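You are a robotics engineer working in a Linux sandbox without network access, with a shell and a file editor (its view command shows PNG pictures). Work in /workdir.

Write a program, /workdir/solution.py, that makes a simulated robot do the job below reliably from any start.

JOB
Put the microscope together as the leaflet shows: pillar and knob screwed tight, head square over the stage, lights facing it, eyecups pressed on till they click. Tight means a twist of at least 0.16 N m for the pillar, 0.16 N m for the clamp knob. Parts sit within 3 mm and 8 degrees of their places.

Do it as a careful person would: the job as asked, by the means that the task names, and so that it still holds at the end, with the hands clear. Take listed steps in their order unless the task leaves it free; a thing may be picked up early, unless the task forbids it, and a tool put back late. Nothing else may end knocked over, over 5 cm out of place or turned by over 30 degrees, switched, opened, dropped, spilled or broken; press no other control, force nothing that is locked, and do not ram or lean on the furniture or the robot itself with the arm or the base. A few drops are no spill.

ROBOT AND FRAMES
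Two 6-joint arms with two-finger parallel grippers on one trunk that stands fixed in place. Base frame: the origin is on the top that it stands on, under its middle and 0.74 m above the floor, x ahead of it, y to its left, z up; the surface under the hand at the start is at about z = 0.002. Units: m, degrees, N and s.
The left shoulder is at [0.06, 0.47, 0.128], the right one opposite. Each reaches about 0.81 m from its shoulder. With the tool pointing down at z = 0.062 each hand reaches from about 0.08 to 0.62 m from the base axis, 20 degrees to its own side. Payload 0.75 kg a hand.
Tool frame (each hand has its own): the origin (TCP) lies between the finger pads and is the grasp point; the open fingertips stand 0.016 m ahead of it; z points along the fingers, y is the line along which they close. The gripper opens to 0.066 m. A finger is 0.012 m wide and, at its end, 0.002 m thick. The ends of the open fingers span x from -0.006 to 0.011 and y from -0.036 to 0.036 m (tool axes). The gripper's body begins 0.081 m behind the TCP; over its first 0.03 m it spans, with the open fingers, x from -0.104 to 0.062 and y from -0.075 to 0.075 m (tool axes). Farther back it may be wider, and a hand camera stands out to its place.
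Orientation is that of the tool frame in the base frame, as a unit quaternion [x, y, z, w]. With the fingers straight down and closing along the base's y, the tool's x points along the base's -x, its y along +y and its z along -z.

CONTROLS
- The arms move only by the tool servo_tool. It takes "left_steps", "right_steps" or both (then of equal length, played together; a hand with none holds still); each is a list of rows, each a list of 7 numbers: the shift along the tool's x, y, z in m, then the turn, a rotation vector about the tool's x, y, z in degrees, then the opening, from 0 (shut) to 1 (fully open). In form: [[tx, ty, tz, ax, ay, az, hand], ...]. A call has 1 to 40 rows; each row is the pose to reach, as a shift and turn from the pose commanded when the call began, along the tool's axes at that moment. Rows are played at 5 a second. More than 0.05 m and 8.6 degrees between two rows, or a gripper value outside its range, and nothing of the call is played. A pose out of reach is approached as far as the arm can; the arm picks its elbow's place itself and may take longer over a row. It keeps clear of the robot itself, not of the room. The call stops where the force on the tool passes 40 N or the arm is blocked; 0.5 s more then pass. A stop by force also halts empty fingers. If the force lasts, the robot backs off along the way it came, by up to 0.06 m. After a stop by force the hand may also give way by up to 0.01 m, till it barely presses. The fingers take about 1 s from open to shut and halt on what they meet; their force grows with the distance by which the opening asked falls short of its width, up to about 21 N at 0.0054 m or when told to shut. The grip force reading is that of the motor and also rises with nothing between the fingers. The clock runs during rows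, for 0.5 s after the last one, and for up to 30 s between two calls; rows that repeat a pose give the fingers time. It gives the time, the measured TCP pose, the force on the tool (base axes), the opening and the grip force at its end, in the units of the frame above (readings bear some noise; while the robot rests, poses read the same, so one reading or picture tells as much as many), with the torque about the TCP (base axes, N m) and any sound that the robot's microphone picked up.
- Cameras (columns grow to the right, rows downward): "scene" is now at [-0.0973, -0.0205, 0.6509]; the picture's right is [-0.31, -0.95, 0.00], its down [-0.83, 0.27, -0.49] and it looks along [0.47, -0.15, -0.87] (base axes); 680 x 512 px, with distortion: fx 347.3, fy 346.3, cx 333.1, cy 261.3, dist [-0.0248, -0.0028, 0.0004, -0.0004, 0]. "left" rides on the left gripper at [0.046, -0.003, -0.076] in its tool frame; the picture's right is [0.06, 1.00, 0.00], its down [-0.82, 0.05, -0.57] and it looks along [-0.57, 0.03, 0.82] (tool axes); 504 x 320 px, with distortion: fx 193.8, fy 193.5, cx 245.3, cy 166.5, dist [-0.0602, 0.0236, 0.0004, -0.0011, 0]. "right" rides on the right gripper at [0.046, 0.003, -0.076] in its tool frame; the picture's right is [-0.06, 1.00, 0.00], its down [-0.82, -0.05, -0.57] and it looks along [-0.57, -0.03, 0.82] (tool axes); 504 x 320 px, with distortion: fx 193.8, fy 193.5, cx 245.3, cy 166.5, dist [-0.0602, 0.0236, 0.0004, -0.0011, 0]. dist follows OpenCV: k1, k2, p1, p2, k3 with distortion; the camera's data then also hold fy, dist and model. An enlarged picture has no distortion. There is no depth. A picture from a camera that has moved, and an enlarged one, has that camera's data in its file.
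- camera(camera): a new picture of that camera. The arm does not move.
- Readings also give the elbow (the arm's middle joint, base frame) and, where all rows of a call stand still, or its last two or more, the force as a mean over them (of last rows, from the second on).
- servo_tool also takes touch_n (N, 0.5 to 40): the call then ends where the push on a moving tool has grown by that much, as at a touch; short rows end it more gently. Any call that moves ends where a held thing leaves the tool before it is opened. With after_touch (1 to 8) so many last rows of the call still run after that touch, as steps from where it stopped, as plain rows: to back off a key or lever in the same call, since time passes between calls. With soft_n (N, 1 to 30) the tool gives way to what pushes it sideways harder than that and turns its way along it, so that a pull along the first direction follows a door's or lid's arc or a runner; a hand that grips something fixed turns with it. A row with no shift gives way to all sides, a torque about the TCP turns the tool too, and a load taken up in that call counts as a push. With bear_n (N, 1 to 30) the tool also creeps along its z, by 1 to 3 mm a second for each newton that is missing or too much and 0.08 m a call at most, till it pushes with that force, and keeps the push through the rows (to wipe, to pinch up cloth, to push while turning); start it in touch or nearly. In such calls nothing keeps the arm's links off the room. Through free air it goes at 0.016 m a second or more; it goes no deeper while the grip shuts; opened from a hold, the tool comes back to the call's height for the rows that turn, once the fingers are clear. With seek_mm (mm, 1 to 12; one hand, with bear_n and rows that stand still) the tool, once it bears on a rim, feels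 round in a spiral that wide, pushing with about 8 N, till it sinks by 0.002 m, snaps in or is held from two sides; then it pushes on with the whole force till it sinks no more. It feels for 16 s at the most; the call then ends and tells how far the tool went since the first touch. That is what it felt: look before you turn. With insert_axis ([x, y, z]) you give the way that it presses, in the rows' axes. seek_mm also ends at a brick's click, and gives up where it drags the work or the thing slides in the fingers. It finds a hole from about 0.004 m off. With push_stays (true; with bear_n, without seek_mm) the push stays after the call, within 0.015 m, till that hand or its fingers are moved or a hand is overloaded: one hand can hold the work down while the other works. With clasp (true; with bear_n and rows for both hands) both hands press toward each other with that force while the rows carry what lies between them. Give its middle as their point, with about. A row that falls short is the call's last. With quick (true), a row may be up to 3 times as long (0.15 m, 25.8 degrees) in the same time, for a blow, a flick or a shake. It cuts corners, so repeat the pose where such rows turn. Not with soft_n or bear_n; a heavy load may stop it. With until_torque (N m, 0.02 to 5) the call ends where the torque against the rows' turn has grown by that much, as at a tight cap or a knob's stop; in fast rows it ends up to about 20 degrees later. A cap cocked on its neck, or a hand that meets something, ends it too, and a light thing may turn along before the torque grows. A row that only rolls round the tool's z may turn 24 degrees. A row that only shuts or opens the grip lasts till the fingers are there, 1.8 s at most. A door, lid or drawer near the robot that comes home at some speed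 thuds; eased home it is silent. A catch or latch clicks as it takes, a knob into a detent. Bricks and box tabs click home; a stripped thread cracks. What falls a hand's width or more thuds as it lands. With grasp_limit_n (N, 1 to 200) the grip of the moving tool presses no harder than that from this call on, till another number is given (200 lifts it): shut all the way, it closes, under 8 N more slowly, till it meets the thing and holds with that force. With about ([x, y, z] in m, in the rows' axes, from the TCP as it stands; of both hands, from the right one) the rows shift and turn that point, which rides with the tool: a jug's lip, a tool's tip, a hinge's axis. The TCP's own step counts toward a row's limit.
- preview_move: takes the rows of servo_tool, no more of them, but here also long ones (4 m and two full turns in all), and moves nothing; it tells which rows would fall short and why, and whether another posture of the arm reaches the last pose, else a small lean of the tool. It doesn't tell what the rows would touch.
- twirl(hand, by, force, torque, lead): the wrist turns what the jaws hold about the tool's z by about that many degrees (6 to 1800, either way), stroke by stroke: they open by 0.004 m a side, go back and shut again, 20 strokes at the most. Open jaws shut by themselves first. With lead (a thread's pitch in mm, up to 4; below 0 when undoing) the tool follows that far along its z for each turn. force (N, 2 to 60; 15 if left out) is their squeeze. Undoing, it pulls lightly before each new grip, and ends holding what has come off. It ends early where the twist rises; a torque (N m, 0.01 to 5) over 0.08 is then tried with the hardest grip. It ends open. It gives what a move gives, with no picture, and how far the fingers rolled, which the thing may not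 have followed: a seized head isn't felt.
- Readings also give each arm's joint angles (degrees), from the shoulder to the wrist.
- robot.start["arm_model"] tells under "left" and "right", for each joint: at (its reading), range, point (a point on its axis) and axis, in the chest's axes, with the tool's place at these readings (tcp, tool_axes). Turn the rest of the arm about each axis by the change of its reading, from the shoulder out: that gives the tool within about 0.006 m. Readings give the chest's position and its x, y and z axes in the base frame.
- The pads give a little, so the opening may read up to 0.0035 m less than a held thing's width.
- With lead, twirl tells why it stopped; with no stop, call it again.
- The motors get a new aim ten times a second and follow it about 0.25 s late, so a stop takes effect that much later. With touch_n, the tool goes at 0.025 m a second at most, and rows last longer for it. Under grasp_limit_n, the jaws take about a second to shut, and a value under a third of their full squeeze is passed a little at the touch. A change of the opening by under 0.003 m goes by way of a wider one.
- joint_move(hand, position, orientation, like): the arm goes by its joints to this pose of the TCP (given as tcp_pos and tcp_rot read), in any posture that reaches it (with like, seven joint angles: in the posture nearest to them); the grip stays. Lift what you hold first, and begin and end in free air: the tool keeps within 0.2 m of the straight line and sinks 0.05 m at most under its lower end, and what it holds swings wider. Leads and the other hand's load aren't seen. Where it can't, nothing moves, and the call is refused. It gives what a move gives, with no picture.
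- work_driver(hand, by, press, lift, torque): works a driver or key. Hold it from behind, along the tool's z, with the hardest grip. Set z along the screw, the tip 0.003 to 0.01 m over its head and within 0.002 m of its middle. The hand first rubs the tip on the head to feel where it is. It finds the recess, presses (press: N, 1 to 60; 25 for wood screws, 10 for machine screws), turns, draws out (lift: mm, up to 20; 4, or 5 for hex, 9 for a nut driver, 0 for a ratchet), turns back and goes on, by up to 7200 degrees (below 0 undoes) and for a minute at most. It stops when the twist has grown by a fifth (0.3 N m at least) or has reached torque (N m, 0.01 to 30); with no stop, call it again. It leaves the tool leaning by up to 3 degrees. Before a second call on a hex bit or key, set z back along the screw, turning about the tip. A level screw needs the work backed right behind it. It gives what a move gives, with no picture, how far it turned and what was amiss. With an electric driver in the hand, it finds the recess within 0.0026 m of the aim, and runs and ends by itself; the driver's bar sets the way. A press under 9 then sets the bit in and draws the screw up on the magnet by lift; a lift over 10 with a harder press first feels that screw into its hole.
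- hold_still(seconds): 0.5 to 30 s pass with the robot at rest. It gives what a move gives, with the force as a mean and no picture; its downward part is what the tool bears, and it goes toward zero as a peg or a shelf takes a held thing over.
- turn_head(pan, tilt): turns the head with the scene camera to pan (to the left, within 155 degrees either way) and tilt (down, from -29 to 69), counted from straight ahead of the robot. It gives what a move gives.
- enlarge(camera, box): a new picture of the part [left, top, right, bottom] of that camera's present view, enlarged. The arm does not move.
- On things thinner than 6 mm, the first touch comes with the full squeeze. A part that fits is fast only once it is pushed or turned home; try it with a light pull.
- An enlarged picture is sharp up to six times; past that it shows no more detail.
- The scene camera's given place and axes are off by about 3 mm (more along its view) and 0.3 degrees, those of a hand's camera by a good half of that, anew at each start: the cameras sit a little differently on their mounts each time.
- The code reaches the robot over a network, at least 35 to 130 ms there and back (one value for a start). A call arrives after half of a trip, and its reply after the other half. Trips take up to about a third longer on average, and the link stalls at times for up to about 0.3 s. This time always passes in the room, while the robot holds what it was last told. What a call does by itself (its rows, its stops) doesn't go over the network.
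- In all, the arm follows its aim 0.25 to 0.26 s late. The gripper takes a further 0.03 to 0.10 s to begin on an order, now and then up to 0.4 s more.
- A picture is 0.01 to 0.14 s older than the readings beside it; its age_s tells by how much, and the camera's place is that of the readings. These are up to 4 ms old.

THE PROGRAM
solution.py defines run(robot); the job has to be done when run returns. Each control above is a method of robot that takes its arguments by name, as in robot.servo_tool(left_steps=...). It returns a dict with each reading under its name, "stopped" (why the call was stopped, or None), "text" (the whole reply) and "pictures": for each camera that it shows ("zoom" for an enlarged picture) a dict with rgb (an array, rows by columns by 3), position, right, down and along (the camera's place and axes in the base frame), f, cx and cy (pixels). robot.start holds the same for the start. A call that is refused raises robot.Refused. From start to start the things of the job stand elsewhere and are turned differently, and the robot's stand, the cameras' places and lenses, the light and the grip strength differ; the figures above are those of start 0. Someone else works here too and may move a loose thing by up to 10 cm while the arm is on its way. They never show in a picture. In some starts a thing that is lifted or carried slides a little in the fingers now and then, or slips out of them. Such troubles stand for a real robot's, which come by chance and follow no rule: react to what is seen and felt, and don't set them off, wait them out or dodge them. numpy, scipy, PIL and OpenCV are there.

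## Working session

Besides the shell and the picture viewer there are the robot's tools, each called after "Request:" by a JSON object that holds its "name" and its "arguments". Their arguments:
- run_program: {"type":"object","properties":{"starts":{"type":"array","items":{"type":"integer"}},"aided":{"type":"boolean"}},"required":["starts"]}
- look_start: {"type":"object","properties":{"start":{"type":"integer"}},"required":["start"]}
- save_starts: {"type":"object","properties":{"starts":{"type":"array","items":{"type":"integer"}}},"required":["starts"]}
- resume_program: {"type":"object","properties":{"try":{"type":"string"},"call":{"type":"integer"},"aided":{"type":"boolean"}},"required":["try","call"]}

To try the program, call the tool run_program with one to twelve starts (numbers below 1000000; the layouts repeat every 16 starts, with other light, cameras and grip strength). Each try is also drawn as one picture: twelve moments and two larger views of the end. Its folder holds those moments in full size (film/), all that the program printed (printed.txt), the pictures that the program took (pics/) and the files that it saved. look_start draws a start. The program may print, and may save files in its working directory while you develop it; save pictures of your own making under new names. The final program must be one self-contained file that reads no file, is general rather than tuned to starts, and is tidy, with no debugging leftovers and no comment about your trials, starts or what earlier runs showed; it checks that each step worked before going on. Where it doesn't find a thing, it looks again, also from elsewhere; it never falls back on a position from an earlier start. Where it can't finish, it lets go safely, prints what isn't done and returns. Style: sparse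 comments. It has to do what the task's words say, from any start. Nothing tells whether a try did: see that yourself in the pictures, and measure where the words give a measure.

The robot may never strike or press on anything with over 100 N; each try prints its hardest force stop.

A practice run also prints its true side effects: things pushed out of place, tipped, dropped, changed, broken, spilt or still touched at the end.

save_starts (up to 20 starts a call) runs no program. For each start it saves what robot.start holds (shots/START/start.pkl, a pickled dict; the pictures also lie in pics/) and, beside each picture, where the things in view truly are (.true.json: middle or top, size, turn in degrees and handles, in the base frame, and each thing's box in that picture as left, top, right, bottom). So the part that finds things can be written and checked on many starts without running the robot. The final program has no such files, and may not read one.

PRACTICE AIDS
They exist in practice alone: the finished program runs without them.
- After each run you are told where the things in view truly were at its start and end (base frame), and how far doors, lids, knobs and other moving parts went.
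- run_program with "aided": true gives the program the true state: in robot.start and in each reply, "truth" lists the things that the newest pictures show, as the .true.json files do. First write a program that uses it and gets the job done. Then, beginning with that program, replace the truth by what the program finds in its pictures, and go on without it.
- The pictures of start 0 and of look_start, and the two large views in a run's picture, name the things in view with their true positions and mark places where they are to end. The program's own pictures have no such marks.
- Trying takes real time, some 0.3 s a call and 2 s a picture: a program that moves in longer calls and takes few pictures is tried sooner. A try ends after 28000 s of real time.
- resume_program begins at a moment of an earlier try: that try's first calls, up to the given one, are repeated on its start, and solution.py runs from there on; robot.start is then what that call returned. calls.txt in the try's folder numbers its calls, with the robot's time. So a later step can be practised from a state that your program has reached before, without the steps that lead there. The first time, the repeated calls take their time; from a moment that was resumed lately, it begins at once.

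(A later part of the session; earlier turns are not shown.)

View /workdir/runs/047_start187/film.png

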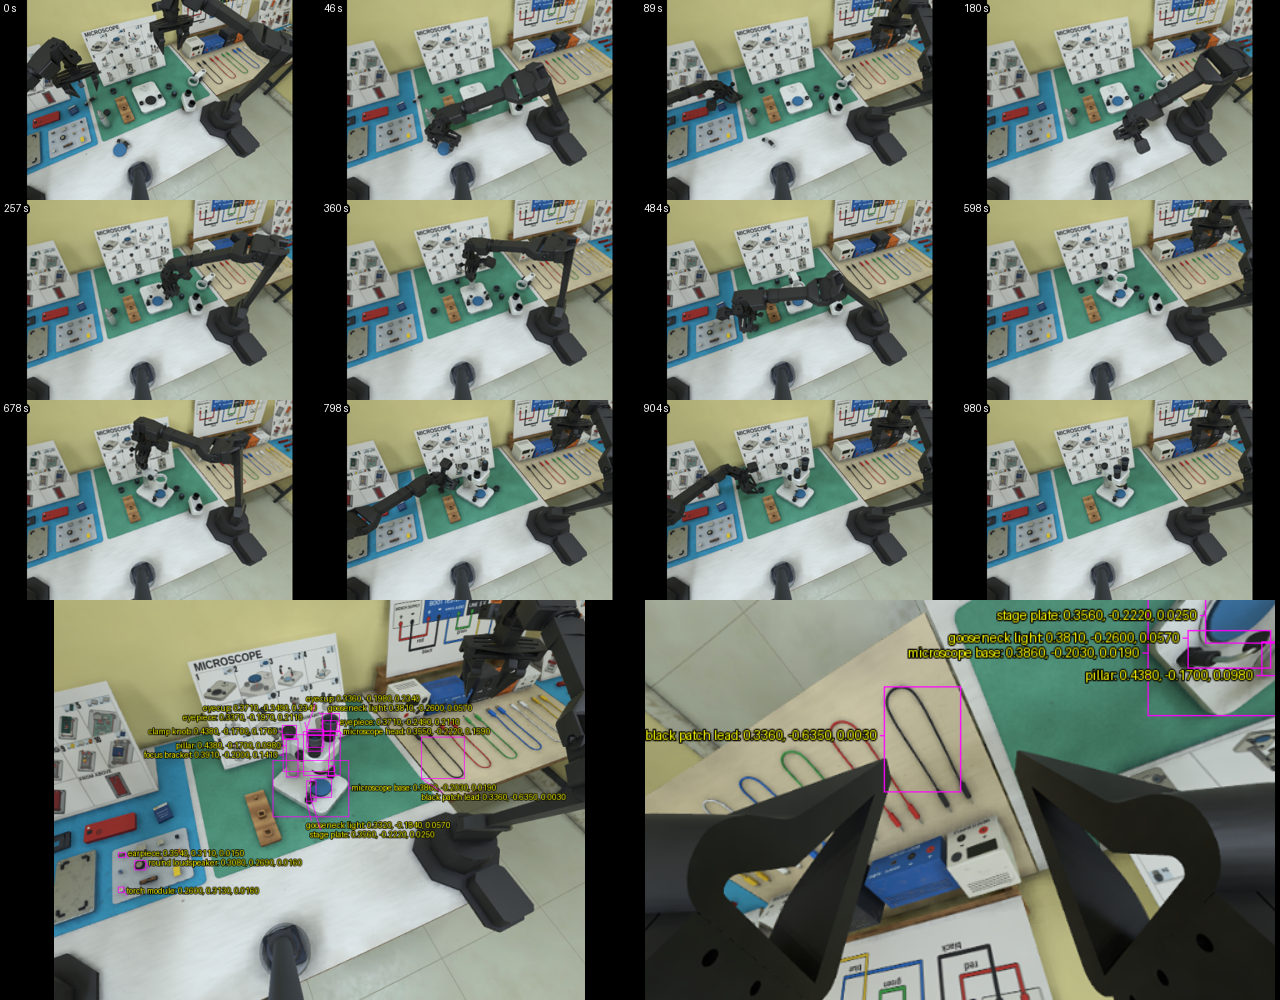

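View /workdir/runs/047_start179/film.png

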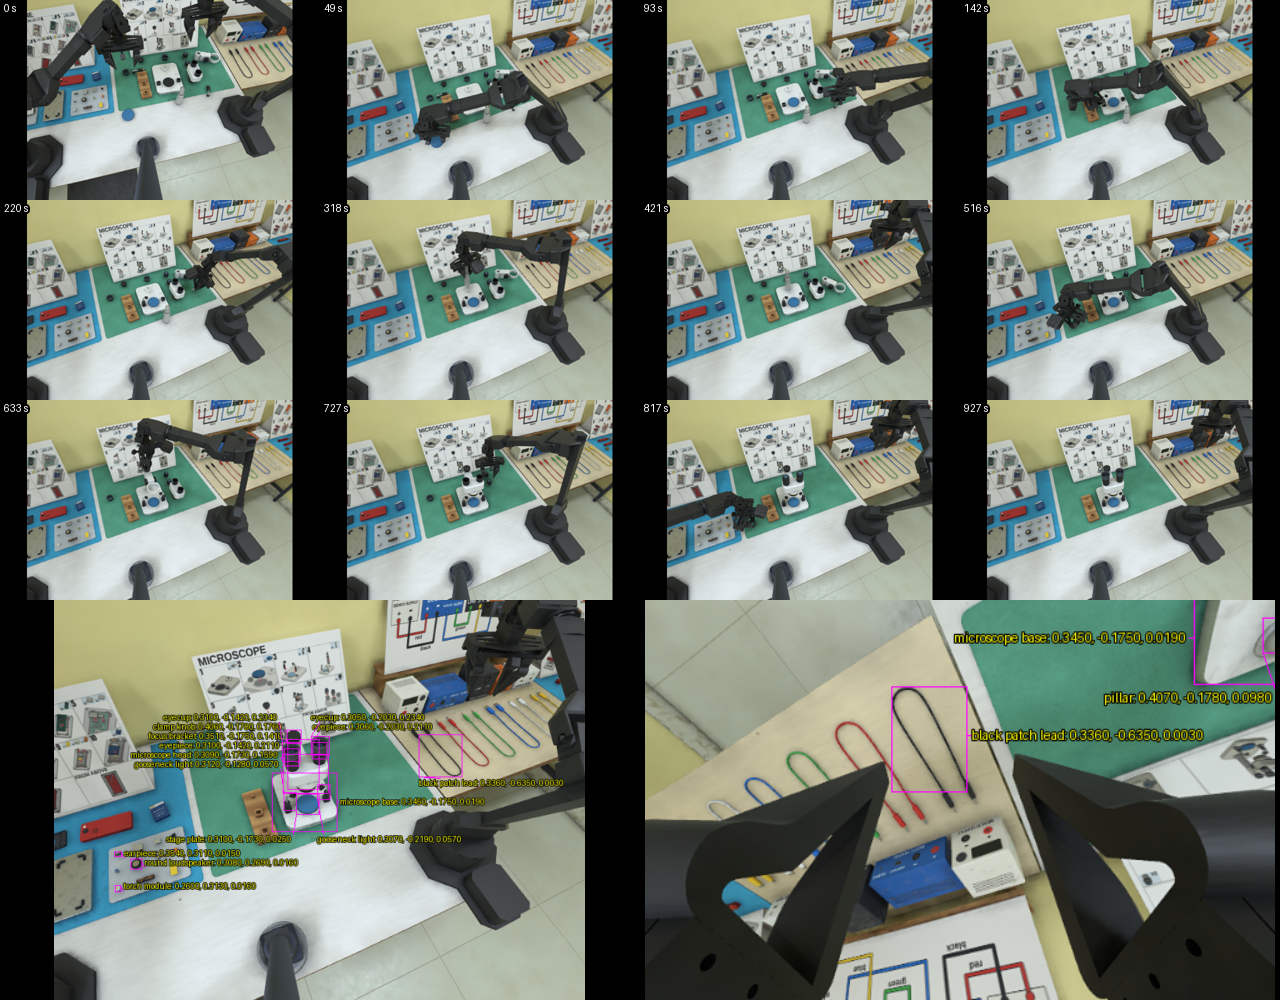

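```bash
cd /workdir; cmp solution.py dev/solution_047.py && echo clean; grep -n -i -E "open\(|pickle|truth|debug|staged|shifted'" solution.py; tail -12 solution.py
```

```text
clean


def run(robot):
    job = Job(robot)
    try:
        job.survey()
        job.assemble()
        job.leave()
    except (Trouble, robot.Refused) as error:
        print(f'Could not begin: {error}.')
    undone = [seat.kind for seat in job.seats if not seat.fast]
    print('Not fitted: ' + ', '.join(undone) + '.' if undone else 'The microscope is put together.')
```

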